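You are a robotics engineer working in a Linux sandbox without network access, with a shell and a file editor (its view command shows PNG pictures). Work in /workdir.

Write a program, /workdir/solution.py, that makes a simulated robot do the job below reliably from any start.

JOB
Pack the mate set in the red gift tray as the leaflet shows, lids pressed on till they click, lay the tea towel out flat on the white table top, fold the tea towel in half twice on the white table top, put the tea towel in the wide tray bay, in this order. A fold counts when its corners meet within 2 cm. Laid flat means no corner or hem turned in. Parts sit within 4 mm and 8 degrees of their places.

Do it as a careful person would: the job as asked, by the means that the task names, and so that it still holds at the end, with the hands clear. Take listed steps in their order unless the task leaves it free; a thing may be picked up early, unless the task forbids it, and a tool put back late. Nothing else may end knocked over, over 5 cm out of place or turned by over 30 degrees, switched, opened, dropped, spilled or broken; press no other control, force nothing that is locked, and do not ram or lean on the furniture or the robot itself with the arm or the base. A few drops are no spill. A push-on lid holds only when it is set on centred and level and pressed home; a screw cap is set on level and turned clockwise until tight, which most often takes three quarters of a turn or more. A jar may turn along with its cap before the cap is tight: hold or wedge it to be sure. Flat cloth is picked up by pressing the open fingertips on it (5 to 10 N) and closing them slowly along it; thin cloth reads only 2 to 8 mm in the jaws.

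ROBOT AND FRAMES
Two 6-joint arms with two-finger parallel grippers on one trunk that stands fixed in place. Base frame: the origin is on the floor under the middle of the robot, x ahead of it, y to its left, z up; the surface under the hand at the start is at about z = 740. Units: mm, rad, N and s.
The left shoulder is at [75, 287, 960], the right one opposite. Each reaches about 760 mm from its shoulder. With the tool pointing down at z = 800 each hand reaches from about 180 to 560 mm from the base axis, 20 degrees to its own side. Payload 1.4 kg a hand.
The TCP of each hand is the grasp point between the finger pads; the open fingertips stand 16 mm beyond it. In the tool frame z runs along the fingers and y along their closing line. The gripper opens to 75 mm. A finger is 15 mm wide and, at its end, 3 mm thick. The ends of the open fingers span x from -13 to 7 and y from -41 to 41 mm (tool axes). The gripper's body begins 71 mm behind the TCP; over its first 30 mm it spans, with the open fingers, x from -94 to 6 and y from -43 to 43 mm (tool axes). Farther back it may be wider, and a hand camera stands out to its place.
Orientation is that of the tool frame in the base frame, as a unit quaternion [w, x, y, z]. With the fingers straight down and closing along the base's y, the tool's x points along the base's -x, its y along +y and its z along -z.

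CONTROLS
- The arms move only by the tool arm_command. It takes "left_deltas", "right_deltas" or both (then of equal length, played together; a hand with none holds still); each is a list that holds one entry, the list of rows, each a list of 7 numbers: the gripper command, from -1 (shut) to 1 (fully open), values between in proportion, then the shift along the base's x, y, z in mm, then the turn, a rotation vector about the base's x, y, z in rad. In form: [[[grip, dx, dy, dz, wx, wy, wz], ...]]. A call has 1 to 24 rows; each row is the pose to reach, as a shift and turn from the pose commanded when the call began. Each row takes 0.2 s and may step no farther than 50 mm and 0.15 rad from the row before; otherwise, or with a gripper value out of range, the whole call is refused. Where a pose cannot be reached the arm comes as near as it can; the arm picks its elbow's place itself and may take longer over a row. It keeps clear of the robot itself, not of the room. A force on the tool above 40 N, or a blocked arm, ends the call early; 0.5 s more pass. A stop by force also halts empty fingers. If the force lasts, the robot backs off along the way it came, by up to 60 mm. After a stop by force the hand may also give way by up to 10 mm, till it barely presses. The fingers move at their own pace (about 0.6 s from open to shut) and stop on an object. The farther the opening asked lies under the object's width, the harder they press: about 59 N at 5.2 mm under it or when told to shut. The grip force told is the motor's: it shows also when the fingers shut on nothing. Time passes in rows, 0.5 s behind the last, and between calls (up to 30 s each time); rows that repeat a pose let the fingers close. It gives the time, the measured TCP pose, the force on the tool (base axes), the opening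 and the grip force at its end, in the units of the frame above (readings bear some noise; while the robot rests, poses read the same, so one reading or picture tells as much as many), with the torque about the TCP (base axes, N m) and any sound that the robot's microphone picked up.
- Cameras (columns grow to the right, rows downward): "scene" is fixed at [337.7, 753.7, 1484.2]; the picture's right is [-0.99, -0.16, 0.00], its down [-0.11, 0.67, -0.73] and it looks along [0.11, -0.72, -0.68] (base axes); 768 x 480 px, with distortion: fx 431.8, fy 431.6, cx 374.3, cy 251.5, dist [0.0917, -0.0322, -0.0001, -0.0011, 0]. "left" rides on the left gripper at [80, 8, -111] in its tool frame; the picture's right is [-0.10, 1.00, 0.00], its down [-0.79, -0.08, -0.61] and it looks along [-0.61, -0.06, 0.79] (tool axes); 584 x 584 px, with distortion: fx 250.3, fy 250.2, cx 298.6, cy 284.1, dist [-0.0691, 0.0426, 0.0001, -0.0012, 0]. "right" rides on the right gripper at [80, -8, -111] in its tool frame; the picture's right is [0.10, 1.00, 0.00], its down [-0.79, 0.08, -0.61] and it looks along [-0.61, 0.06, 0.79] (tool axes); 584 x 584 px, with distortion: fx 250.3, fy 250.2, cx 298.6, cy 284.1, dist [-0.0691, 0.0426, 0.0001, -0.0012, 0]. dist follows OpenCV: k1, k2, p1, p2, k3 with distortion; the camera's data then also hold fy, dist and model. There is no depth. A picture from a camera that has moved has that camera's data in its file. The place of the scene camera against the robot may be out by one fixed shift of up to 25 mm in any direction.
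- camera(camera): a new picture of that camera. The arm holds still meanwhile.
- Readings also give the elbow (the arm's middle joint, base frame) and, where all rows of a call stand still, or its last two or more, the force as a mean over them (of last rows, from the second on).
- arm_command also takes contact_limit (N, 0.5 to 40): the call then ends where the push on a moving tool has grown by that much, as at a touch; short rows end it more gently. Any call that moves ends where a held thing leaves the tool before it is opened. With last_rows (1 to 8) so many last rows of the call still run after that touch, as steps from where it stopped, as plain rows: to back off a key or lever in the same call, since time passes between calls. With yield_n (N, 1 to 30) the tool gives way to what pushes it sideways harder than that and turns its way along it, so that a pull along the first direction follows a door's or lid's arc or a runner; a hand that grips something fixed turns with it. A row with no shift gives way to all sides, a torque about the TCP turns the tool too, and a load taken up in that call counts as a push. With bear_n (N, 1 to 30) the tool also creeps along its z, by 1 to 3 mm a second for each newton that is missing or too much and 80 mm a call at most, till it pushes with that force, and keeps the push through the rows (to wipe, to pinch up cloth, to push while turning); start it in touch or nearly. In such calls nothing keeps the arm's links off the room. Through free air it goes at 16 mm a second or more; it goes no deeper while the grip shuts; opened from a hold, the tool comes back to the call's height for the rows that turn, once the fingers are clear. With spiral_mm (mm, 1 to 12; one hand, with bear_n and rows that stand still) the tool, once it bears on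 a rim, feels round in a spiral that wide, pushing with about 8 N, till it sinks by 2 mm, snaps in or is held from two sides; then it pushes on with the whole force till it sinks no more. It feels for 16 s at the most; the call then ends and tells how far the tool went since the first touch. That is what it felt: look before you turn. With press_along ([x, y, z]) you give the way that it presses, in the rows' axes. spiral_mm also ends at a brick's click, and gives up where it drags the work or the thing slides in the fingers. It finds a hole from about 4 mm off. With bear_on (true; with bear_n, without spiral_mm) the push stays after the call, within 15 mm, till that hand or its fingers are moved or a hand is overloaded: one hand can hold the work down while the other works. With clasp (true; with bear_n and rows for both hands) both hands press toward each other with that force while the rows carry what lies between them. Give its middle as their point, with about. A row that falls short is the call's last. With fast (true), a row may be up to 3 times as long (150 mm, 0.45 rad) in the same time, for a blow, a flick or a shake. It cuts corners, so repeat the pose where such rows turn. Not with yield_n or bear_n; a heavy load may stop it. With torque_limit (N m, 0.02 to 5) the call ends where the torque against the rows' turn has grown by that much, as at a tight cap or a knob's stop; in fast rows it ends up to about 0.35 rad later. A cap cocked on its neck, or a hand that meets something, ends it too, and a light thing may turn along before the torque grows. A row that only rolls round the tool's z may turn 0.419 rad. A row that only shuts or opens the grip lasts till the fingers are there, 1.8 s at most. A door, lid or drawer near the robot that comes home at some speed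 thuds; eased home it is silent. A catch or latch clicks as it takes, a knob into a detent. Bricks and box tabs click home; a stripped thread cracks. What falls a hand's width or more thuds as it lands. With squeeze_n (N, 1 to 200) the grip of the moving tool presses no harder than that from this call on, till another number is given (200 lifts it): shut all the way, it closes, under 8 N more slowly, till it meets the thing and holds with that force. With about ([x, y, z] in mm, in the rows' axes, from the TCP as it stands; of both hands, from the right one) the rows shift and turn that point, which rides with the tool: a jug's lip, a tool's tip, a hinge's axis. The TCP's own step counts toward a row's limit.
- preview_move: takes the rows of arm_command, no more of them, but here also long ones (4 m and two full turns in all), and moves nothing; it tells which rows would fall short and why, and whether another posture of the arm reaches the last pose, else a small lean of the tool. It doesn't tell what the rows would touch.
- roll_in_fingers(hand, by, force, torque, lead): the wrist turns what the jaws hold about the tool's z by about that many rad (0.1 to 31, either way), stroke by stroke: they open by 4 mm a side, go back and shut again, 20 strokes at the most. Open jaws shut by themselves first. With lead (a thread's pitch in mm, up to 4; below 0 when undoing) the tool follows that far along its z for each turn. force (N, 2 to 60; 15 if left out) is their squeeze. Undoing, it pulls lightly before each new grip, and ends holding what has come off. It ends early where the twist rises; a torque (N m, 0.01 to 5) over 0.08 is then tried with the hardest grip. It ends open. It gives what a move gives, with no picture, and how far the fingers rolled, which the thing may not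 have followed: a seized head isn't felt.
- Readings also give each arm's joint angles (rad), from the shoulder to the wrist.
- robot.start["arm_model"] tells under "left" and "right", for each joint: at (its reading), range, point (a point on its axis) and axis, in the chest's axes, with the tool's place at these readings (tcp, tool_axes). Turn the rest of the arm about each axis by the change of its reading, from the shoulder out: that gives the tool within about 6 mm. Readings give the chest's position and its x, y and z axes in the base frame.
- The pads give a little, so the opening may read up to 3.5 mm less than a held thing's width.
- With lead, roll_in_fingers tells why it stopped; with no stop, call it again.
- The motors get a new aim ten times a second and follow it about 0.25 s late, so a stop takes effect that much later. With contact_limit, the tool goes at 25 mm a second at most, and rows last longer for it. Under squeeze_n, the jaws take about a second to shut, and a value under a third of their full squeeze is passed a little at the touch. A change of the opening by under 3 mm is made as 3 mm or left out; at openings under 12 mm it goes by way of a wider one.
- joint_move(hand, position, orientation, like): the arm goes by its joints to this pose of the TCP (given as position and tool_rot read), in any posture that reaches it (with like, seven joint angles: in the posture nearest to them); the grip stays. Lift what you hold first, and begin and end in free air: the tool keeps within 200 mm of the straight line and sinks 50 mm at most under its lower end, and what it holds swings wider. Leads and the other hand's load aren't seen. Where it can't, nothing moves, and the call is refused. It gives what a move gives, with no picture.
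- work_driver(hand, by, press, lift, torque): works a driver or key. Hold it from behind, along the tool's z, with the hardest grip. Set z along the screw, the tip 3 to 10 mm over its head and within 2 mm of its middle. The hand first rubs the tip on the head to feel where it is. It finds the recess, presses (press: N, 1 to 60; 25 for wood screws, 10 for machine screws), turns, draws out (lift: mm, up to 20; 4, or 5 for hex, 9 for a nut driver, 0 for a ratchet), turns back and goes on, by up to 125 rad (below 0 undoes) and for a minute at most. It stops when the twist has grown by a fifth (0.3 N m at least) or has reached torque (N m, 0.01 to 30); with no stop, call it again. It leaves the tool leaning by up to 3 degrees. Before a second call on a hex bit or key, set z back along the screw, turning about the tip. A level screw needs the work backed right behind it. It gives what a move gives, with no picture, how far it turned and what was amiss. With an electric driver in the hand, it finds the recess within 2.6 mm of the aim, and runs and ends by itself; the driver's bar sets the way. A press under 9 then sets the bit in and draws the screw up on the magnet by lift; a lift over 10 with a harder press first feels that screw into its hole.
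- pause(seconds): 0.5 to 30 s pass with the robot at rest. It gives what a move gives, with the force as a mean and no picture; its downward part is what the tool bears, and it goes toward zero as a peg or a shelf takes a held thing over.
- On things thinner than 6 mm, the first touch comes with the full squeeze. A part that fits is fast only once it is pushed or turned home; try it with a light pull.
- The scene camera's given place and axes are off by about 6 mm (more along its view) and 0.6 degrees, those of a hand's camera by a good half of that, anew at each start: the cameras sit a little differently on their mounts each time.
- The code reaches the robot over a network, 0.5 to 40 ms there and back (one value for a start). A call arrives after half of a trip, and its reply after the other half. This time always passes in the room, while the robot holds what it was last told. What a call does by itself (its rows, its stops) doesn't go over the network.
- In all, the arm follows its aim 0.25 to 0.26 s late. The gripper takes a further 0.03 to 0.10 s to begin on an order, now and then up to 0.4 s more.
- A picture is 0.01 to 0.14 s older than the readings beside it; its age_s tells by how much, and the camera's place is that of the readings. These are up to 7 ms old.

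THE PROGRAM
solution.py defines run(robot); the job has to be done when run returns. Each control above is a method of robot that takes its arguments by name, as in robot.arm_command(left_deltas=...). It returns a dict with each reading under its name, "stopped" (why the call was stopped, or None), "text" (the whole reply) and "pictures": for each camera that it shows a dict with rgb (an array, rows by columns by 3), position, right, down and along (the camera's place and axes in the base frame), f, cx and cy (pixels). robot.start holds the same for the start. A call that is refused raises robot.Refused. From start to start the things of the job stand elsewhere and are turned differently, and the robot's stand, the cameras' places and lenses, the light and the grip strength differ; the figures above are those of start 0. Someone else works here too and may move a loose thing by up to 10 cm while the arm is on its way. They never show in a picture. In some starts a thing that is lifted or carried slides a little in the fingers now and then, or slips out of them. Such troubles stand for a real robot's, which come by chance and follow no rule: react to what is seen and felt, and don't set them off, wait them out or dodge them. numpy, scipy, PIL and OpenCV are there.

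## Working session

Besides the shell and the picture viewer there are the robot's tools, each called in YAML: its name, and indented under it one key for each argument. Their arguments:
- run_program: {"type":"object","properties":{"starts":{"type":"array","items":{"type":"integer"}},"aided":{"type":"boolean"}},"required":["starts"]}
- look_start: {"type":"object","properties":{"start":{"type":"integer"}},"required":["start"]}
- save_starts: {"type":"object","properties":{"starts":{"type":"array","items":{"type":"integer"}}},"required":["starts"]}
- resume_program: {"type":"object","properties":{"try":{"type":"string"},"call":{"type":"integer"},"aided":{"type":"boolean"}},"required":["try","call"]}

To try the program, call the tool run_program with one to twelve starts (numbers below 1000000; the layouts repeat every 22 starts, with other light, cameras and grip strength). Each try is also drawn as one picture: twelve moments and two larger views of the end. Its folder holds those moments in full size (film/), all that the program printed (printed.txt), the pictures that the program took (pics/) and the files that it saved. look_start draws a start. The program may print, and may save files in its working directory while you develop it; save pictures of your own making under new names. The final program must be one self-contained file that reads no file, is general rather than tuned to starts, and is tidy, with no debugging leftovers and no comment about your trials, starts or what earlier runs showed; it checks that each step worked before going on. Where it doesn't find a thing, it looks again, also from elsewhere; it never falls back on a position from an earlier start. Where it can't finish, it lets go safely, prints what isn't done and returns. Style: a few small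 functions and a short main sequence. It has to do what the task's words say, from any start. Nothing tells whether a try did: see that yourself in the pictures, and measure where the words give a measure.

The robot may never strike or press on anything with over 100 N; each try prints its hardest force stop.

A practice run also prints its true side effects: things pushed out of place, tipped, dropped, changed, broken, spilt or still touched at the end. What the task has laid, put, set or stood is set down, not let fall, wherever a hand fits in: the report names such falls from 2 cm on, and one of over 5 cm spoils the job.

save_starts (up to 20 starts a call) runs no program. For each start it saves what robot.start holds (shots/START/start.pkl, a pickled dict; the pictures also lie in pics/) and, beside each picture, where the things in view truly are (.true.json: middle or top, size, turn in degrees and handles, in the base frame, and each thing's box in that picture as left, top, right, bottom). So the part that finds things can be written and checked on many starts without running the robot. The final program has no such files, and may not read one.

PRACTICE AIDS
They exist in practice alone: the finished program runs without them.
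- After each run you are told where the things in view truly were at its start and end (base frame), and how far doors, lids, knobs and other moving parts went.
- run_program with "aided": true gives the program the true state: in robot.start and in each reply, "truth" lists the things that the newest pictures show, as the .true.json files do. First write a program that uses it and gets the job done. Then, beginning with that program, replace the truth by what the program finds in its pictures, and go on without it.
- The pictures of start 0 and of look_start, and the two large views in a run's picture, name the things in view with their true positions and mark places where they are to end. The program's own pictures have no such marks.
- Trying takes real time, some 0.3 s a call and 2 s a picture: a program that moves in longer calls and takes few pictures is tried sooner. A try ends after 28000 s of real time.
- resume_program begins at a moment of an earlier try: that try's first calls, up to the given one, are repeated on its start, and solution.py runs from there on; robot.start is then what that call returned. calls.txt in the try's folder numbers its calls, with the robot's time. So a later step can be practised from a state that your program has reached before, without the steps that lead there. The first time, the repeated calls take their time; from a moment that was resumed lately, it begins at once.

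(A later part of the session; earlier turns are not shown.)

```bash
cd /workdir; cat src/core.py src/vision.py
```

```text
"""Packs the mate set in the gift tray, then spreads, folds and packs the tea towel."""
from itertools import product

import cv2
import numpy as np
from scipy.cluster.hierarchy import fclusterdata
from scipy.interpolate import CubicSpline
from scipy.ndimage import map_coordinates
from scipy.optimize import least_squares
from scipy.spatial.distance import cdist, pdist
from scipy.spatial.transform import Rotation

TABLE = 740.0
UP = np.array([0.0, 0.0, 1.0])
DOWN = np.diag([-1.0, 1.0, -1.0])


class Trouble(Exception):
    """A step could not be done."""


# ---------------------------------------------------------------- geometry

def turn(rotvec):
    return cv2.Rodrigues(np.asarray(rotvec, float))[0]


def turn_vector(matrix):
    return Rotation.from_matrix(matrix).as_rotvec()


def about(axis, angle):
    return turn(np.eye(3)[axis] * angle)


def unit(v):
    v = np.asarray(v, float)
    return v / (np.linalg.norm(v, axis=-1, keepdims=True) + 1e-9)


def length(v):
    return np.linalg.norm(v, axis=-1)


def at(point, z):
    return np.array([point[0], point[1], z], float)


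def heading(v):
    return np.degrees(np.arctan2(v[1], v[0]))


def toward(degrees):
    return np.array([np.cos(np.radians(degrees)), np.sin(np.radians(degrees)), 0.0])


def wrap(degrees, period=360):
    return (degrees + period / 2) % period - period / 2


def placed(pose, points):
    """Points of a thing's own frame, for the thing at this pose. A pose is a point and a frame."""
    return pose[0] + np.asarray(points, float) @ pose[1].T


def joined(first, second):
    return placed(first, second[0]), first[1] @ second[1]


def undone(pose):
    return -pose[0] @ pose[1], pose[1].T


def camera_pose(picture):
    left, _, right = np.linalg.svd(np.transpose([picture["right"], picture["down"], picture["along"]]))
    return np.array(picture["position"], float), left @ right


def facing(yaw, tilt=0.0):
    """Fingers down, camera looking toward `yaw`, fingertips swung forward by `tilt` degrees."""
    return about(2, np.radians(yaw)) @ about(1, -np.radians(tilt)) @ DOWN


# ---------------------------------------------------------------- arms

JOINT_LOW = np.array([-2.4, -1.35, 0.62, -1.45, -1.4, -1.96])
JOINT_HIGH = np.array([2.4, 1.95, 2.75, 1.45, 1.4, 1.96])
STIFFNESS = np.array([50.0, 75, 80, 10, 5, 5]) * 1000  # N mm per rad
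LEANS = sorted(product(range(-48, 100, 3), range(-30, 31, 10), range(-90, 91, 15)), key=lambda angles: np.abs(angles) @ [1, 1.4, 2.5])
HAND_BALLS = np.array([(x, side * y, z, radius) for side in (1, -1) for x, y, z, radius in (
    (4, 35, 12, 4), (-4, 35, 12, 4), (2, 37, -3, 4), (-14, 37, -3, 4), (0, 40, -22, 7), (-26, 40, -22, 7),
    (-4, 46, -42, 10), (-38, 46, -42, 10), (-10, 30, -84, 17), (-45, 30, -84, 17), (-80, 30, -84, 17),
    (-20, 50, -115, 25), (-70, 50, -115, 25), (80, 14, -120, 28), (35, 0, -125, 25), (60, 0, -70, 6), (42, 0, -35, 6))])


def forward(q):
    """Pose of the TCP, from the foot of the arm, at the joint angles q."""
    frame = about(2, q[0])
    point = frame @ [20, 0, 0]
    for angle, link in ((q[1], [0, 0, 264]), (q[2] - np.pi / 2, [245, 0, 60]), (q[3] - np.pi / 2, [0, 0, -74])):
        frame = frame @ about(1, angle)
        point = point + frame @ link
    frame = frame @ about(0, q[4]) @ about(2, -q[5])
    return point + frame @ [-44, 0, -166], frame @ DOWN


def inverse(point, frame):
    """Joint angles for a pose of the TCP; beyond its reach the arm is taken as stretched."""
    wrist = point - frame @ [44, 0, 166]
    swing = np.arctan2(wrist[1], wrist[0])
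    local = about(2, -swing) @ frame
    pitch = np.arctan2(local[0, 2], -local[2, 2])
    out = np.hypot(wrist[0], wrist[1]) - 20 - 74 * np.sin(pitch)
    up = wrist[2] + 74 * np.cos(pitch)
    upper, fore = 264, np.hypot(245, 60)
    bend = np.arccos(np.clip((out ** 2 + up ** 2 - upper ** 2 - fore ** 2) / (2 * upper * fore), -1, 1))
    shoulder = np.arctan2(out, up) - np.arctan2(fore * np.sin(bend), upper + fore * np.cos(bend))
    elbow = bend + np.arctan2(60, 245)
    return np.array([swing, shoulder, elbow, np.pi - pitch - shoulder - elbow,
                     np.arcsin(np.clip(local[1, 2], -1, 1)), np.arctan2(local[1, 0], local[1, 1])])


def friction(q):
    """How far each joint stays behind its command."""
    return np.radians([0.22, max(0.52, 0.0018 * (length(forward(q)[0][:2]) - 40)), 0.48, 0.43, 0.33, 0.33])


def give(q):
    """How far each joint gives way to a push of 1 N from below."""
    return np.array([forward(q + step)[0][2] - forward(q)[0][2] for step in np.eye(6) * 0.001]) * 1000 / STIFFNESS


def off_base(pose):
    """How far the hand stays from the robot's base plate, which overhangs the table."""
    x, y, z = placed(pose, HAND_BALLS[:, :3]).T
    return (length(np.maximum(np.c_[x - 163, np.abs(y) - 475, np.abs(z - 877) - 42], 0)) - HAND_BALLS[:, 3]).min()


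class Arm:
    """One arm. Its poses are true ones: the readings, corrected by what its camera has seen."""

    def __init__(self, robot, name):
        self.robot, self.name = robot, name
        self.side = 1 if name == "left" else -1
        self.foot = np.array([60.0, 300.0 * self.side, 960.0])
        self.errors = np.zeros(12)  # joint offsets, shift of the foot, turn of the camera
        self.lens_shift = np.zeros(3)
        self.white = np.full(3, 190.0)
        self.lag = self.lead = self.strain = np.zeros(6)
        self.read(robot.start)
        self.gap = self.opening
        self.mount = joined(undone(self.pose()), camera_pose(robot.start["pictures"][name]))

    def read(self, reply):
        w, x, y, z = reply[self.name + "_tool_rot"]
        self.q = inverse(reply[self.name + "_position"] - self.foot, Rotation.from_quat([x, y, z, w]).as_matrix())
        self.opening, self.grip = reply[self.name + "_opening"], reply[self.name + "_grasp_force"]
        self.force = np.array(reply[self.name + "_wrist_force"], float)

    def pose(self, q=None, errors=None):
        errors = self.errors if errors is None else errors
        point, frame = forward((self.q if q is None else q) + errors[:6])
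        return point + self.foot + errors[6:9], frame

    def eye(self, q=None, errors=None):
        """The true pose of the hand's camera."""
        errors = self.errors if errors is None else errors
        return joined(self.pose(q, errors), (self.mount[0] + self.lens_shift, self.mount[1] @ turn(errors[9:])))

    @property
    def point(self):
        return self.pose()[0]

    @property
    def frame(self):
        return self.pose()[1]

    def joints(self, point, frame):
        return inverse(point - self.foot - self.errors[6:9], frame) - self.errors[:6]

    def reaches(self, point, frame, margin=0.0):
        q = self.joints(point, frame)
        return bool(np.all(q > JOINT_LOW + margin) and np.all(q < JOINT_HIGH - margin))

    def bearing(self, point):
        return heading(np.asarray(point)[:2] - self.foot[:2])

    def leaned(self, point, frame):
        """The frame, swung outward, sideways or round just far enough for the arm to reach the point."""
        axes = np.radians([toward(self.bearing(point) - 90), toward(self.bearing(point))])
        for least, (*lean, spin) in product((0, -15), LEANS):
            swung = turn(lean @ axes) @ about(2, np.radians(spin)) @ frame
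            if self.reaches(point, swung) and off_base((point, swung)) > least:
                return swung
        raise Trouble(f"the {self.name} hand cannot reach {np.round(point)}")

    def commands(self, poses, pushes):
        """Joint angles to command for these true poses and downward pushes, each joint led by its friction."""
        q, lag, result = self.q + self.strain, self.lag - self.strain, []
        for pose, push in zip(poses, pushes):
            goal = self.joints(*pose)
            self.strain = -push * give(goal) if push else np.zeros(6)
            lag = np.clip(lag + 8 * (goal + self.strain - q), -friction(goal), friction(goal))
            q = goal + self.strain
            result.append(q + lag)
        self.lead = lag
        return result

    def follow(self, reply, command, touching):
        """Takes in a reply and keeps track of how far the command leads each joint."""
        self.read(reply)
        self.lag, band = command - self.q, friction(self.q)
        if reply["stopped"] or not touching:
            self.lag = np.where(np.abs(self.lead) > 0.95 * band, self.lead, np.clip(self.lag, -band, band))
            self.strain = np.zeros(6)


def between(start, end, share):
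    """The pose that lies this share of the way from one pose to another."""
    return (start[0] + (end[0] - start[0]) * share,
            turn(turn_vector(end[1] @ start[1].T) * share) @ start[1])


def in_rows(paths, step):
    """Cuts paths of equally many poses into rows that are no longer than `step`."""
    here = {arm: arm.pose() for arm in paths}
    rows = {arm: [] for arm in paths}
    for index in range(len(next(iter(paths.values())))):
        count = max(max(length(path[index][0] - here[arm][0]) / step,
                        length(turn_vector(path[index][1] @ here[arm][1].T)) / 0.1) for arm, path in paths.items())
        count = max(1, int(np.ceil(count)))
        for arm, path in paths.items():
            for k in range(1, count + 1):
                point, frame = between(here[arm], path[index], k / count)
                rows[arm].append((point, frame if arm.reaches(point, frame, -0.05) else arm.leaned(point, frame)))
            here[arm] = path[index]
    return rows


def play(rows, gaps=None, pushes=None, **options):
    """Sends rows of true poses, optionally with finger gaps and downward pushes, in as many calls as it takes."""
    count = len(next(iter(rows.values())))
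    touching, pushes = pushes is not None, np.zeros(count) + (0 if pushes is None else pushes)
    for first in range(0, count, 24):
        deltas, last = {}, {}
        for arm, poses in rows.items():
            origin = previous = forward(arm.q + arm.lag)
            deltas[arm.name + "_deltas"] = [lines := []]
            for k, command in enumerate(arm.commands(poses[first:first + 24], pushes[first:])):
                pose = forward(command)
                size = max(length(pose[0] - previous[0]) / 49, length(turn_vector(pose[1] @ previous[1].T)) / 0.145)
                previous = pose = between(previous, pose, 1 / max(size / (3 if options.get("fast") else 1), 1))
                arm.gap = gaps[arm][first + k] if gaps and arm in gaps else arm.gap
                lines.append([float(v) for v in (np.clip(arm.gap / 37.5 - 1, -1, 1), *(pose[0] - origin[0]),
                                                 *turn_vector(pose[1] @ origin[1].T))])
            last[arm] = inverse(*previous)
        reply = arm.robot.arm_command(**deltas, **options)
        for arm in rows:
            arm.follow(reply, last[arm], touching)
        note(reply, rows, first, options)  #D
        if reply["stopped"]:
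            break
    return reply


def travel(paths, step=35.0, within=8.0, **options):
    """Moves one or both hands along their paths, and makes up for a miss at the end."""
    for _ in range(4):
        reply = play({arm: rows + rows[-1:] for arm, rows in in_rows(paths, step).items()}, **options)
        paths = {arm: path[-1:] for arm, path in paths.items()}
        if reply["stopped"] or all(length(arm.point - path[0][0]) < within for arm, path in paths.items()):
            break
    return reply


def move(arm, point, frame=None, **options):
    return travel({arm: [(np.asarray(point, float), arm.frame if frame is None else frame)]}, **options)


def fingers(gaps, rows=3, **options):
    """Takes the fingers of one or both hands to these gaps while the hands hold still."""
    return play({arm: [arm.pose()] * (rows + 1) for arm in gaps},
                {arm: [*np.linspace(arm.gap, gap, rows + 1)[1:], gap] for arm, gap in gaps.items()}, **options)


def ease(*arms):
    """Takes the push off hands that press on something."""
    return play({arm: [arm.pose()] * 4 for arm in arms}, pushes=0)


# ---------------------------------------------------------------- pictures

FINGER_INSIDE = np.array([[-6.0, 0, 15.7], [-31, 0, -19.3]])
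FINGER_OUTSIDE = np.array([[6.0, 3.4, 11.9], [6, 7.4, -10.6], [6, 17.8, -35.2]])


def finger_edges(side, opening):
    """The inner and the outer edge of a finger as the camera sees them, in the tool's frame."""
    return [(edge + [0, opening / 2, 0]) * [1, side, 1] for edge in (FINGER_INSIDE, FINGER_OUTSIDE)]


class View:
    """A picture of a hand's camera. The table is about 1 in `rgb`; r, g and b are the logarithms."""

    def __init__(self, arm):
        reply = arm.robot.camera(camera=arm.name)
        picture = reply["pictures"][arm.name]
        point, frame = joined(camera_pose(picture), undone(arm.mount))
        arm.q = inverse(point - arm.foot, frame)
        keep(reply, arm.name, arm)  #D
        self.arm, self.q, self.eye, self.hand = arm, arm.q, arm.eye(), arm.pose()
        self.lens = np.array([[picture["f"], 0, picture["cx"]], [0, picture["fy"], picture["cy"]], [0, 0, 1]])
        self.distortion = np.array(picture["dist"], float)
        self.rgb = cv2.GaussianBlur(np.array(picture["rgb"], np.float32), (0, 0), 0.8) / np.float32(arm.white)
        self.r, self.g, self.b = np.moveaxis(np.log(self.rgb + 0.02), 2, 0)
        self.free = self.beside_hand()

    def beside_hand(self):
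        """Mask of the pixels that the hand does not cover."""
        covered = np.zeros(self.r.shape, np.uint8)
        for side in (1, -1):
            inside, outside = finger_edges(side, self.arm.opening)
            root = [outside[-1] + (outside[-1] - outside[-2]) * 1.2, inside[-1] + [0, 0, -20]]
            shape = self.project(placed(self.hand, np.vstack([inside[::-1], outside, root])))
            cv2.fillPoly(covered, [np.int32(shape)], 1)
        covered = cv2.dilate(covered, np.ones((7, 7)))
        covered[366:, 90:500] = covered[430:] = 1
        return np.pad(1 - covered[3:-3, 3:-3], 3)

    def project(self, points):
        local = placed(undone(self.eye), points)
        flat = local[..., :2] / np.maximum(local[..., 2:], 1.0)
        square = np.minimum((flat ** 2).sum(-1, keepdims=True), 4)
        k1, k2, p1, p2, _ = self.distortion
        bent = flat * (1 + k1 * square + k2 * square ** 2 + 2 * (flat @ [[p2], [p1]])) + square * [p2, p1]
        return bent * self.lens.diagonal()[:2] + self.lens[:2, 2]

    def ground(self, pixels, z=TABLE):
        """The points at height z that these pixels show."""
        flat = cv2.undistortPoints(np.array(pixels, float).reshape(-1, 1, 2), self.lens, self.distortion)[:, 0]
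        rays = np.c_[flat, np.ones(len(flat))] @ self.eye[1].T
        return self.eye[0] + rays * (z - self.eye[0][2]) / np.minimum(rays[:, 2:], -0.05)

    def tint(self, weights):
        return weights[0] * self.r + weights[1] * self.g + weights[2] * self.b

    def hide(self, points):
        """Leaves out the part of the picture that the hull of these points covers."""
        ahead = points[placed(undone(self.eye), points)[:, 2] > 15]
        if len(ahead):
            cv2.fillConvexPoly(self.free, cv2.convexHull(np.int32(self.project(ahead))), 0)

    def shows(self, points):
        return sample(self.free, self.project(points), 0) > 0


def sample(layer, pixels, order=1):
    return map_coordinates(layer, [pixels[..., 1], pixels[..., 0]], order=order)


def ramp(value, low, high):
    return np.clip((value - low) / (high - low), 0, 1)


def line(start, end, count):
    return np.linspace(start, end, count, dtype=float)


def circle(centre, radius, start=0, end=350, count=36):
    angles = np.radians(np.linspace(start, end, count))
    return centre + radius * np.c_[np.cos(angles), np.sin(angles), 0 * angles]


def find_edge(view, points, layer, reach):
    """Looks across a curve for the step at which the layer rises toward the curve's left."""
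    pixels = view.project(points)
    normals = unit(np.gradient(pixels, axis=0)[:, ::-1] * [1, -1])
    offsets = np.arange(-reach - 1.5, reach + 1.51, 0.5)
    across = pixels[:, None] + normals[:, None] * offsets[:, None]
    values, free = sample(layer, across), sample(view.free, across, 0)
    colours = np.dstack([sample(view.rgb[..., channel], across) for channel in range(3)])
    rise = (values[:, 4:] - values[:, :-4]) * free[:, 4:] * free[:, :-4]
    change = length(colours[:, 4:] - colours[:, :-4])
    near = np.abs(np.arange(rise.shape[1]) - rise.argmax(1)[:, None]) <= 2
    best, each = (change * near)[:, 1:-1].argmax(1) + 1, np.arange(len(points))
    before, peak, after = (change[each, best + k] for k in (-1, 0, 1))
    offset = offsets[best + 2] + np.clip((after - before) / (4 * (2 * peak - before - after) + 1e-9), -0.25, 0.25)
    good = (rise[each, best] > 0.1) & (free[each, best - 1] * free[each, best + 5] > 0) & view.shows(points)
    return pixels + normals * offset[:, None], normals * good[:, None]


def fit(views, outline, guess, spread, reaches=(8, 4, 2)):
    """Moves a thing's pose until its outline lies on the edges in the pictures.

    `outline(view, eye)` gives curves in the thing's own frame, each with the layer to look in.
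    `spread` tells how far the pose may be from the guess: three shifts in mm and three turns in degrees.
    Returns the pose and the share of the outline that was found."""
    def pose_for(x):
        return joined(guess, ((x * spread)[:3], turn(np.radians(x * spread)[3:])))

    def misses(x):
        pose = pose_for(x)
        return np.concatenate([((view.project(placed(pose, points)) - pixels) * normals).sum(1)
                               for view, points, pixels, normals in found] + [2 * x])

    x = np.zeros(6)
    for reach in reaches:
        pose, found = pose_for(x), []
        for view in views:
            curves = outline(view, placed(undone(pose), view.eye[0]))
            edges = [(points, *find_edge(view, placed(pose, points), layer, reach)) for points, layer in curves]
            found.append((view, *map(np.vstack, zip(*edges))))
        x = least_squares(misses, x, loss="soft_l1", f_scale=max(0.4, reach / 8), max_nfev=12).x
    hit = np.concatenate([normals.any(1) for *_, normals in found]) & (np.abs(misses(x)[:-6]) < 1.2)
    shown = sum(view.shows(placed(pose, points)).sum() for view, points, *_ in found)
    FITS.append((found, hit))  #D
    return pose_for(x), hit.sum() / max(shown, min(len(hit) * 0.6, 100))


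def largest_patch(mask):
    count, labels, stats, _ = cv2.connectedComponentsWithStats(np.uint8(mask), connectivity=4)
    return labels == 1 + stats[1:, 4].argmax() if count > 1 else labels > 0


def pixels_of(mask):
    return np.argwhere(mask)[:, ::-1]
```

```bash
cd /workdir; cat src/towel.py
```

```text
# ---------------------------------------------------------------- seeing the towel

TOWEL = np.array([460.0, 345.0])
CLOTH = TABLE + 2
GREEN = (-1, 2, -1)
STRIPES = (18.6, 34.6), (46.0, 53.0)
DOTS = np.array([(x, y, 0) for x in np.linspace(101.5, 358.5, 5) for y in np.linspace(48, 297, 4)])
DOT_RADII = np.array([8.2, 15.8, 0])


def greens(view):
    mask = (view.tint(GREEN) > 0.42) & (view.g - view.r > -0.03) & (view.g - view.b > 0.12) & (view.g > -1.9)
    return cv2.medianBlur(np.uint8(mask), 3) & view.free


def green_points(view):
    """Points of the towel's stripes and dots, as they lie on the table."""
    pixels = pixels_of(greens(view))
    points = view.ground(pixels, CLOTH) if len(pixels) else np.zeros((0, 3))
    points = points[(np.abs(points[:, :2] - [390, 100]) < [270, 560]).all(1)]
    if len(points) < 30:
        return points[:0]
    points = points[::1 + len(points) // 1000]
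    groups = fclusterdata(points, 85, "distance")
    return points[groups == np.bincount(groups).argmax()]


def stripe_end(view, near, outward, reach):
    """The outer end of the largest piece of stripe near a point, and the direction along it from there; or None."""
    mask = greens(view)
    pixels = pixels_of(mask)
    if len(pixels):
        mask[tuple(pixels[length(view.ground(pixels, CLOTH) - near) > reach].T[::-1])] = 0
    pixels = pixels_of(largest_patch(mask))
    if len(pixels) < 200:
        return None
    points = view.ground(pixels, CLOTH + 8)
    apart = length(points - points[(points @ outward).argmax()])
    last, piece = points[apart < 24], points[apart < 60]
    inward = np.linalg.eigh(np.cov(piece.T))[1][:, 2]
    inward *= np.sign(inward @ (piece.mean(0) - last.mean(0)) + 1e-9)
    return last.mean(0) + inward * np.percentile((last - last.mean(0)) @ inward, 3), inward


def corner_outline(view, eye):
    """A corner's own x runs along the long edge and its y along the short one."""
    curves = [DOTS[0] + circle(0, 1, 0, 340, 16) * DOT_RADII]
    for low, high in STRIPES:
        curves += [line([low, 95, 0], [low, 32, 0], 9), line([high, 32, 0], [high, 95, 0], 9)]
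    layer = view.tint(GREEN)
    return [(points if eye[2] > 0 else points[::-1], layer) for points in curves]


def dots_in(view, height=CLOTH):
    """The middle of each dot in the picture, with the heading of its short axis."""
    count, labels = cv2.connectedComponents(greens(view))
    for label in range(1, count):
        points = view.ground(pixels_of(labels == label), height)
        if len(points) > 15:
            sizes, axes = np.linalg.eigh(np.cov(points[:, :2].T))
            if np.all(np.abs(2 * np.sqrt(np.abs(sizes)) - DOT_RADII[:2]) < [4, 6]):
                yield points.mean(0), heading(axes[:, 0])


def by_dots(view, pose, spot, height=CLOTH):
    """A corner's pose, corrected so that the dots near this spot of the towel lie where they are seen; or None."""
    seen = np.array([middle for middle, _ in dots_in(view, height)]).reshape(-1, 3)
    seen = seen[(cdist(seen, placed(pose, DOTS)).min(1) < 28) & (length(seen - placed(pose, spot)) < 165)]
    if len(seen) < 2:
        return None
    expected = placed(pose, DOTS[cdist(seen, placed(pose, DOTS)).argmin(1)])
    first, second = (points - points.mean(0) for points in (expected, seen))
    swing = about(2, np.arctan2(np.cross(first, second)[:, 2].sum(), (first * second).sum()))
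    say('dots', len(seen), seen.mean(0) - expected.mean(0), length(first @ swing.T - second).max().round(1))  #D
    return seen.mean(0) + swing @ (pose[0] - expected.mean(0)), swing @ pose[1]


def corners_in(view, stacked=False):
    """The poses of the corners that lie open. In a stack, stripes of a lower layer may show beyond a corner."""
    green, found = greens(view), []
    stripe = line([26.6, 35, 0], [26.6, 90, 0], 8)
    beyond = np.array([[x, -y - 24 * stacked, 0] for x in range(6, 47, 5) for y in (8, 15)])

    def covered(pose, points, mask=green):
        return sample(mask, view.project(placed(pose, points)), 0).mean()

    for (middle, yaw), swing, flip in product(dots_in(view), (0, 180), (0, np.pi)):
        frame = about(2, np.radians(yaw + swing)) @ about(0, flip)
        guess = middle - frame @ DOTS[0], frame
        if covered(guess, stripe) > 0.3 and covered(guess, beyond) < 0.5:
            scale = 250 / length(guess[0] - view.eye[0])
            pose, share = fit([view], corner_outline, guess, [6, 6, 4, 3, 3, 5], (round(9 * scale), round(1 + 3 * scale), 2))
            SCORE.append((pose[0], round(share, 2), covered(pose, stripe), round(covered(pose, beyond, view.free - green), 2)))  #D
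            if share > 0.68 and covered(pose, stripe) > 0.7 and covered(pose, beyond, view.free - green) > 0.9:
                frame = about(2, np.radians(heading(pose[1][:, 0]))) @ about(0, np.pi * (pose[1][2, 2] < 0))
                found.append((view.ground(view.project(pose[0]), CLOTH + 3 * stacked)[0], frame))
    return found


def hem_shows(view, corner):
    """Tells whether the wide stripe runs right up to where this corner's hem should be."""
    x, y, _ = placed(undone(corner), view.ground(pixels_of(greens(view)), CLOTH)).T
    stripe = y[(np.abs(x - 27) < 14) & (np.abs(y - 20) < 45)]
    say('hem', corner[0][:2], len(stripe) and np.percentile(stripe, 3).round(1))  #D
    return len(stripe) > 20 and np.percentile(stripe, 3) < 15


def corner_near(corners, point, reach):
    """The corner nearest to a point, or None if there is none within reach."""
    apart = [length((pose[0] - point)[:2]) for pose in corners]
    return corners[np.argmin(apart)] if corners and min(apart) < reach else None
```

```bash
cd /workdir; cat src/hands.py
```

```text
# ---------------------------------------------------------------- handling cloth

def tip_at(point, frame):
    """The hand's pose with its fingertips at this point."""
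    return point - frame @ [7 * np.clip(-12 * frame[2, 0], -1, 1), 0, 16], frame


def tips(arm):
    return 2 * arm.point - tip_at(arm.point, arm.frame)[0]


def yaw_of(frame):
    return wrap(heading(frame[:, 1]) - 90)


def pinch_pose(arm, point, yaw, leeway=10):
    """The point, or else the nearest that can be reached, with a steep frame near this yaw that has level fingertips."""
    best = np.clip((point[0] - 480) / 4, 0, 16) * np.cos(np.radians(yaw))
    options = sorted(product(range(-leeway, leeway + 1, 10), range(-36, 61, 4)), key=lambda pair: abs(pair[0]) + abs(pair[1] - best))
    for shift in range(0, 80, 8):
        spot = np.maximum(point + shift * unit(at([390, point[1]], point[2]) - point), [205, -1000, 0])
        for swing, tilt in options:
            poses = [tip_at(at(spot, TABLE + z), facing(yaw + swing, tilt)) for z in (0, 60)]
            if all(arm.reaches(*pose, 0.04) and off_base(pose) > 0 for pose in poses):
                return spot, poses[0][1]
    raise Trouble(f"the {arm.name} hand cannot reach the towel")


def sweep(paths, frames, step=30.0, within=12.0):
    """Takes the fingertips along these points; the hands lean away from the given frames only as reach demands."""
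    def pose(arm, point):
        return tip_at(point, arm.leaned(tip_at(point, frames[arm])[0], frames[arm]))

    return travel({arm: [pose(arm, np.maximum(point, [195, -1000, 0])) for point in points] for arm, points in paths.items()}, step, within)


def towel_view(bench, arm, pose):
    """A picture from this pose of the open hand, without the packed half of the tray."""
    arm.gap = 75
    move(arm, pose[0], arm.leaned(*pose), step=45, within=25)
    view = View(arm)
    view.hide(placed(bench.tray, [(x, y, z) for x in (-150, 150) for y in (-212, -40) for z in (0, 100)]))
    hide_board(view)  #D
    return view


def look_down(bench, arm, point, frame, height=165):
    """A close picture of a place on the table, from a hand that stands much as it will when it grips there."""
    return towel_view(bench, arm, (at(point, CLOTH) - frame @ [35, 0, height], frame))


def hover(spots, heights):
    return {arm: [tip_at(at(point, TABLE + z), frame) for z in heights] for arm, (point, frame) in spots.items()}


def close_on(spots, push=7, inward=None):
    """Closes the fingertips along the cloth that they press on, and lifts a little. The inward finger, if told, stays."""
    def rows(way):
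        return {arm: [tip_at(at(point + (inward[arm] * shut / 2 if inward else 0), floor[arm] + z), frame) for shut, z in way]
                for arm, (point, frame) in spots.items()}

    floor, start = {arm: tips(arm)[2] for arm in spots}, max(arm.gap for arm in spots)
    if V.get('film'): TAG[0], was = 'T pressed', TAG[0]; [View(arm) for arm in spots]; TAG[0] = was  #D
    say('floor', [round(float(z - TABLE), 1) for z in floor.values()])  #D
    for _ in range(8):
        gap = min(max(arm.opening for arm in spots) - 4, start)
        gaps = np.r_[np.linspace(gap, 0, 3 + int(gap / 5)), 0, 0, 0, 0]
        if not play(rows([(start - gap, 0) for gap in gaps]), {arm: np.where(gaps > 12, gaps, 0) for arm in spots}, push)["stopped"]:
            break
    play(rows([(start, z) for z in (0, 0, 6, 12, 12)]), pushes=[3, 0, 0, 0, 0])
    say('held', [(arm.opening, arm.grip) for arm in spots])  #D
    return has_cloth(*spots)


def pinch(spots, gap, push=7, above=80, inward=None):
    """Comes down on these spots, each a point and a frame, with the fingers this far open, and pinches the cloth."""
    for arm in spots:
        arm.gap = gap
    travel(hover(spots, [above, 25]), 40, 4)
    play(hover(spots, [16, 8, 3, 2, 2, 2]), pushes=[0, 0, 0, 2, 4, 5])
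    return close_on(spots, push, inward)


def pinch_corners(corners, gap=42):
    """Pinches corners. The fingers come from within and open there, so that they first lay over what stands up."""
    def rows(way):
        return {arm: [tip_at(at(point + corners[arm][1] @ [x, y, 0], TABLE + z), frame) for x, y, z in way]
                for arm, (point, frame) in spots.items()}

    spots = {arm: pinch_pose(arm, placed(pose, CORNER_GRIP), heading(-pose[1][:, 0] * arm.side) - 90, 90) for arm, pose in corners.items()}
    for arm in spots:
        arm.gap = 13
        say('take_end', arm.name, True, spots[arm][0], 0, round(yaw_of(spots[arm][1])), gap)  #D
    travel(rows([(22, 55, 75), (22, 52, 20)]), 40, 5)
    way = [(21, 38, 16), (20, 24, 14), (18, 10, 13), (16, 0, 12), (11, 0, 12), (5, 0, 12), *[(0, 0, z) for z in (12, 12, 7, 3, 2, 2, 2)]]
    gaps = [13] * 4 + [22, 32] + [gap] * 7
    play(rows(way), {arm: gaps for arm in spots}, [0] * 10 + [2, 4, 5])
    return close_on(spots)


def has_cloth(*arms):
    return all(arm.gap < 9 and 0.7 < arm.opening < 22 and arm.grip > 1.5 for arm in arms)


def raise_hands(arms):
    """Draws the hands up from the table, round the robot's base plate."""
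    sweep({arm: [np.maximum(tips(arm) + z * UP, [x, -1000, 0]) for x, z in ((215, 35), (262, 70), (280, 130))] for arm in arms},
          {arm: arm.frame for arm in arms}, 25, 40)


def release(arms, gap=50):
    """Opens the fingers just over the table and draws them up out of the cloth."""
    frames = {arm: facing(yaw_of(arm.frame)) for arm in arms}
    if any(tips(arm)[2] > TABLE + 45 for arm in arms):
        sweep({arm: [at(tips(arm), TABLE + 20)] for arm in arms}, frames)
    fingers({arm: max(gap, arm.gap) for arm in arms})
    raise_hands(arms)


def park(arm):
    move(arm, np.array([330, 500 * arm.side, 990.0]), facing(15 * arm.side, 5), step=45, within=50)


def overview(bench):
    """The open corners, those with a turned hem, and the green points of the towel, from four pictures of the left hand."""
    park(bench.right)
    seen, green = [], []
    for x, y in ((280, 400), (390, 400), (370, 110), (270, 90)):
        view = towel_view(bench, bench.left, (np.array([x, bench.right_edge + y, 1020]), facing(0, 6)))
        seen += [(length(pose[0] - view.eye[0]), pose, hem_shows(view, pose)) for pose in corners_in(view)]
        green.append(green_points(view))
    corners, turned = [], []
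    for _, pose, is_open in sorted(seen, key=lambda entry: entry[0]):
        if not corner_near(corners + turned, pose[0], 30):
            (corners if is_open else turned).append(pose)
    say('corners', [c[0][:2].round() for c in corners])  #D
    say('turned', [c[0][:2].round() for c in turned])  #D
    return corners, turned, np.vstack(green)


# ---------------------------------------------------------------- laying the towel out

CORNER_GRIP = np.array([29.0, 12.0, 0.0])
NEAR_EDGE = 208.0


def flat_corners(corners):
    """Near right, near left, far right and far left corner, if the towel lies flat in front of the robot; else None."""
    for first in corners:
        places = placed(first, [[0, 0, 0], [TOWEL[0], 0, 0], [0, TOWEL[1], 0], [*TOWEL, 0]])
        four = [corner_near(corners, place, 70) for place in places]
        if first[1][1, 0] > 0.95 and first[1][0, 1] > 0 and all(four):
            misses = pdist([pose[0][:2] for pose in four]) - pdist(places)
            say('flat misses', misses)  #D
            if np.abs(misses).max() < 20:
                return four
    return None


def extremes(points):
    return points[list(np.unravel_index(cdist(points, points).argmax(), (len(points),) * 2))]


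def take_corner(bench, arm, end, outward):
    """Pinches the corner, or else the end of the stripe, at one end of a long edge. Returns the yaw for holding it, or None."""
    for attempt in range(3):
        view = look_down(bench, arm, end - 25 * outward, pinch_pose(arm, end - 15 * outward, 0, 90)[1], 140)
        corner = corner_near(corners_in(view), end, 60)
        if not corner or corner[1][:, 0] @ outward > -0.2 or not hem_shows(view, corner):
            break
        if pinch_corners({arm: joined(corner, (np.array([2, 5, 0]) * attempt, np.eye(3)))}, 44 + 5 * attempt):
            return wrap(yaw_of(arm.frame) - heading(-corner[1][:, 0] * arm.side) + 90)
        release([arm])
    return take_stripe(bench, arm, end, unit(outward * [2.5, 1, 0]), 0, reach=90)


def find_stripe_end(bench, arm, near, outward, yaw, reach):
    """The end of a stripe, at its height as two pictures tell it, and the direction along it; or None."""
    rays, heights = [], CLOTH + np.arange(0, 50, 2.0)[:, None]
    for _ in range(4):
        view = look_down(bench, arm, near + 15 * outward + 60 * len(rays) * np.cross(outward, UP), facing(yaw), 140)
        if not (found := stripe_end(view, near, outward, reach)):
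            return None
        if length((found[0] - near)[:2]) < 40:
            rays.append(view.ground(view.project(found[0]), heights))
        near = found[0]
        if len(rays) == 2:
            near = rays[0][length(rays[0] - rays[1]).argmin()]
            break
    say('stripe_end', near, found[1], len(rays))  #D
    return near, found[1]


def take_stripe(bench, arm, near, outward, yaw, inset=13, gap=42, push=7, reach=200):
    """Pinches the hem at the end of a stripe. Returns the yaw for holding it, or None."""
    for attempt in range(4):
        if found := find_stripe_end(bench, arm, near, outward, yaw, reach):
            near, inward = found
            aligned = heading(inward * (-1 if outward[0] > 0.5 else 1))
            point = near + (inset + 6 * attempt - 0.3 * (near[2] - CLOTH)) * inward + 4 * (gap < 45) * toward(aligned - 90 * arm.side)
            spot = pinch_pose(arm, at(np.maximum(point, [0, bench.tray_edge + 40, 0]), CLOTH), aligned, 90)
            say('take_end', arm.name, False, spot[0], 0, round(yaw_of(spot[1])), gap)  #D
            if pinch({arm: spot}, gap, push, above=110):
                return float(np.clip(wrap(yaw_of(arm.frame) - aligned), -60, 60))
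            release([arm])
    return None


def trailing_end(bench, arm, point, outward):
    """The green point that lies farthest out in a direction, as seen from above a place; or None."""
    TAG[0] = 'T drag'  #D
    green = green_points(look_down(bench, arm, point, facing(0), 220))
    TAG[0] = 'T end'  #D
    green = green[green[:, 1] > bench.tray_edge + 10]
    return green[(green @ outward).argmax()] if len(green) else None


def take_heap(bench, green):
    """Draws a heap open by the end of its top stripe and takes the two corners that this lays bare. Returns the yaws for holding it."""
    left, right = bench.left, bench.right
    near, y = min(extremes(green), key=lambda end: end[0]), bench.right_edge + 45
    frames = {left: facing(0), right: facing(10, 10)}
    if take_stripe(bench, right, green.mean(0) + [20, -80, 0], toward(-80), 70, 30, 48, 10) is None:
        return {right: None}
    start = tips(right)
    sweep({right: [start + [0, -20, 25], at(start + [10, -70, 0], TABLE + 150), [380, near[1] - 190, TABLE + 230],
                   [390, near[1] - 270, TABLE + 150], [390, near[1] - 320, TABLE + 70]]}, frames)
    end = trailing_end(bench, left, near + [30, -60, 0], toward(135))
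    if end is None or end[1] < max(tips(right)[1] + 230, bench.tray_edge + 60):
        park(left)
        sweep({right: [at(tips(right), TABLE + 260), [340, y + 230, TABLE + 260], [320, y + 90, TABLE + 100], [300, y, TABLE + 20]]}, frames)
        release([right])
        park(right)
        end = trailing_end(bench, left, [290, y + 150, 0], toward(135))
    if end is None or take_stripe(bench, left, end, toward(190), 0) is None:
        return {right: None}
    raise_hands([left, right])
    if has_cloth(right):
        sweep({right: [[380, y, TABLE + 150], [355, y, TABLE + 60], [345, y, TABLE + 20]],
               left: [[370, y + 330, TABLE + 170], *[[345, y + 350, TABLE + 170]] * 2]}, frames)
        release([right])
    sweep({left: [[335, y + 440, TABLE + 120]]}, frames)
    end = trailing_end(bench, right, [330, y + 50, 0], toward(205))
    return {left: 0, right: None if end is None else take_stripe(bench, right, end, toward(185), 0)}


def edge_ends(green, corners, how):
    """The right and the left end of the near or the far edge, each with its outward direction."""
    outwards = [toward(side * (45 if how == "far" else 135)) for side in (-1, 1)]
    points = np.vstack([green, *(corner[0] for corner in corners)])
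    return [(points[(points @ outward).argmax()], outward) for outward in outwards]


def take_edge(bench, ends):
    """Takes the towel by the two ends of an edge. Returns the yaws for holding it."""
    left, right = bench.left, bench.right
    if (yaw := take_corner(bench, right, *ends[0])) is None:
        return {right: None}
    make_room(right, ends[1][0])
    return {right: yaw, left: take_corner(bench, left, *ends[1])}


def make_room(right, target):
    """Swings the right hand, with its corner, round the place that the left hand is going to."""
    offset = at(tips(right) - target, 0)
    if offset[1] > -250:
        side = np.sign(offset[0])
        goal = target + [side * min(abs(offset[0]), np.sqrt(max(length(offset) ** 2 - 290 ** 2, 0))), -290, 0]
        raise_hands([right])
        sweep({right: [at([np.clip(goal[0], 290, 480), goal[1]], TABLE + 90)]}, {right: right.frame})


def stretch(bench, frames, start):
    """Lifts the towel and draws the hands apart until it is taut. Returns the y of each hand, or None after a slip."""
    left, right = bench.left, bench.right
    span = length(tips(left) - tips(right))
    raise_hands(frames)
    for wanted in np.arange(max(span - 25, 270), 580, 20):
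        sweep({right: [[400, start, 960]], left: [[400, start + wanted, 960]]}, frames, within=40)
        span = tips(left)[1] - tips(right)[1]
        say('stretch', round(wanted), round(span))  #D
        if not has_cloth(left, right):
            return None
        if 9 < wanted - span < 40:
            break
    return {right: start, left: start + span - 6}


def draw(sides, frames, way, step=25):
    """Takes both hands side by side along a way of (x, height over the table)."""
    sweep({arm: [[x, y, TABLE + z] for x, z in way] for arm, y in sides.items()}, frames, step)


def smooth_out(outward, start=12, end=56):
    """Opens the fingers along the cloth, each hand in its direction: the inner finger stays and the outer one draws the cloth flat."""
    spots = {arm: (tips(arm) - arm.gap / 2 * outward[arm] * (arm.gap > 9), arm.frame) for arm in outward}
    play(hover({arm: (tips(arm), arm.frame) for arm in outward}, (5, 2, 2, 2)), pushes=[0, 1, 2, 2])
    gaps = np.linspace(start, end, 6)
    play({arm: [tip_at(at(point + outward[arm] * gap / 2, tips(arm)[2]), frame) for gap in gaps] for arm, (point, frame) in spots.items()},
         {arm: gaps for arm in outward}, 2)
    ease(*outward)
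    return spots


def stroke(spots, outward, start):
    """Comes down with the inner finger on a spot and the fingers this far open, and smooths the cloth outward from there."""
    for arm in spots:
        arm.gap = max(arm.gap, 13)
    travel({arm: [tip_at(at(tips(arm), max(tips(arm)[2], TABLE + 38)), arm.frame)] for arm in spots}, 20, 20)
    for arm in spots:
        arm.gap = start
    travel(hover({arm: (point + outward[arm] * start / 2, frame) for arm, (point, frame) in spots.items()}, (38, 38, 30)), 25, 3)
    smooth_out(outward, start, 66)


def sideways(arms):
    return {arm: unit(at(arm.frame[:, 1], 0)) * arm.side for arm in arms}

def taut_way(size, drag):
    """The way that lays a hanging cloth down taut: distances still to go, and heights. Its free edge slides by `drag`."""
    return [(size * left + drag * share, max(size * height, 10)) for left, share, height in (
        (1, 1, 1.06), (0.9, 1, 0.99), (0.73, 0.8, 0.9), (0.37, 0.5, 0.6), (0.135, 0.25, 0.3), (0.04, 0.1, 0.13), (0, 0, 0))]


def swing_down(sides, frames, way):
    """Lets the towel hang over the first point of a way and takes it down the rest so quickly that its hem trails as it lands."""
    draw(sides, frames, [(380, 375), (way[0][0], 375), *[way[0]] * 4], 20)
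    scene('hang')  #D
    poses = {arm: [tip_at(np.array([x, y, TABLE + z]), frames[arm]) for x, z in way[1:]] for arm, y in sides.items()}
    play({arm: [tip_at(np.array([x, sides[arm], TABLE + z]), arm.leaned(*pose)) for (x, z), pose in zip(way[1:], poses[arm])]
          for arm in sides}, fast=True)


LANDING = (326, 350), (232, 318), (218, 215), (180, 170), (128, 143), (86, 105), (55, 85), (35, 58), (20, 40), (5, 21), (0, 10)


def lay_out(bench, yaws, how):
    """Lets the towel hang from both hands and lays it down, drawing its near edge near or its far edge far."""
    frames = {arm: facing(yaw, 16 * (how == "far") * np.cos(np.radians(yaw))) for arm, yaw in yaws.items()}
    if sides := stretch(bench, frames, bench.right_edge + 45):
        way = [(545 - distance if how == "far" else 218 + distance, height) for distance, height in LANDING]
        swing_down(sides, frames, way[:-2])
        draw(sides, {arm: pinch_pose(arm, at([way[-1][0], sides[arm]], CLOTH), yaw)[1] for arm, yaw in yaws.items()}, way[-2:])
        scene('lay ' + how)  #D
        if sides[bench.left] - sides[bench.right] < TOWEL[0] and all(abs(yaw) < 35 for yaw in yaws.values()):
            smooth_out(sideways(frames))
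    release(list(frames))


def close_look(bench, arm, corner):
    """A corner's pose as the hand sees it from close by, or None."""
    yaw = heading(-corner[1][:, 0] * arm.side) - 90
    view = look_down(bench, arm, placed(corner, [25, 20, 0]), pinch_pose(arm, placed(corner, CORNER_GRIP), yaw, 90)[1], 130)
    return corner_near(corners_in(view), corner[0], 40)


def spread(bench):
    """Lifts and lays the towel until it lies flat. Returns its corners."""
    done = []
    for attempt in range(V['lays'] + 1):
        TAG[0] = 'T overview'  #D
        corners, turned, green = overview(bench)
        if len(green) < 30:
            raise Trouble("the towel is not to be seen")
        say('STATE', attempt, corners_truth(), done)  #D
        if four := flat_corners(corners) or V.get('cheat') and true_four(bench, attempt):
            say('FLAT', attempt, bool(flat_corners(corners)))  #D
            return four
        if attempt == V['lays']: break  #D
        park(bench.left)
        TAG[0] = 'T end'  #D

        def promise(how):
            marks = [2 if corner_near(corners, end, 45) else 0 if corner_near(turned, end, 60) else 1 for end, _ in edge_ends(green, corners, how)]
            return min(marks) - 1.2 * (done[-1:] == [how]) - done[-2:].count(how) / 2

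        heap = length(np.subtract(*extremes(green))) < 340
        done.append("near" if heap else max(("far", "near"), key=promise))
        yaws = take_heap(bench, green) if heap else take_edge(bench, edge_ends(green, corners, done[-1]))
        if None in yaws.values():
            release([bench.right, bench.left])
        else:
            lay_out(bench, yaws, done[-1])
    raise Trouble("the towel does not lie flat")
```

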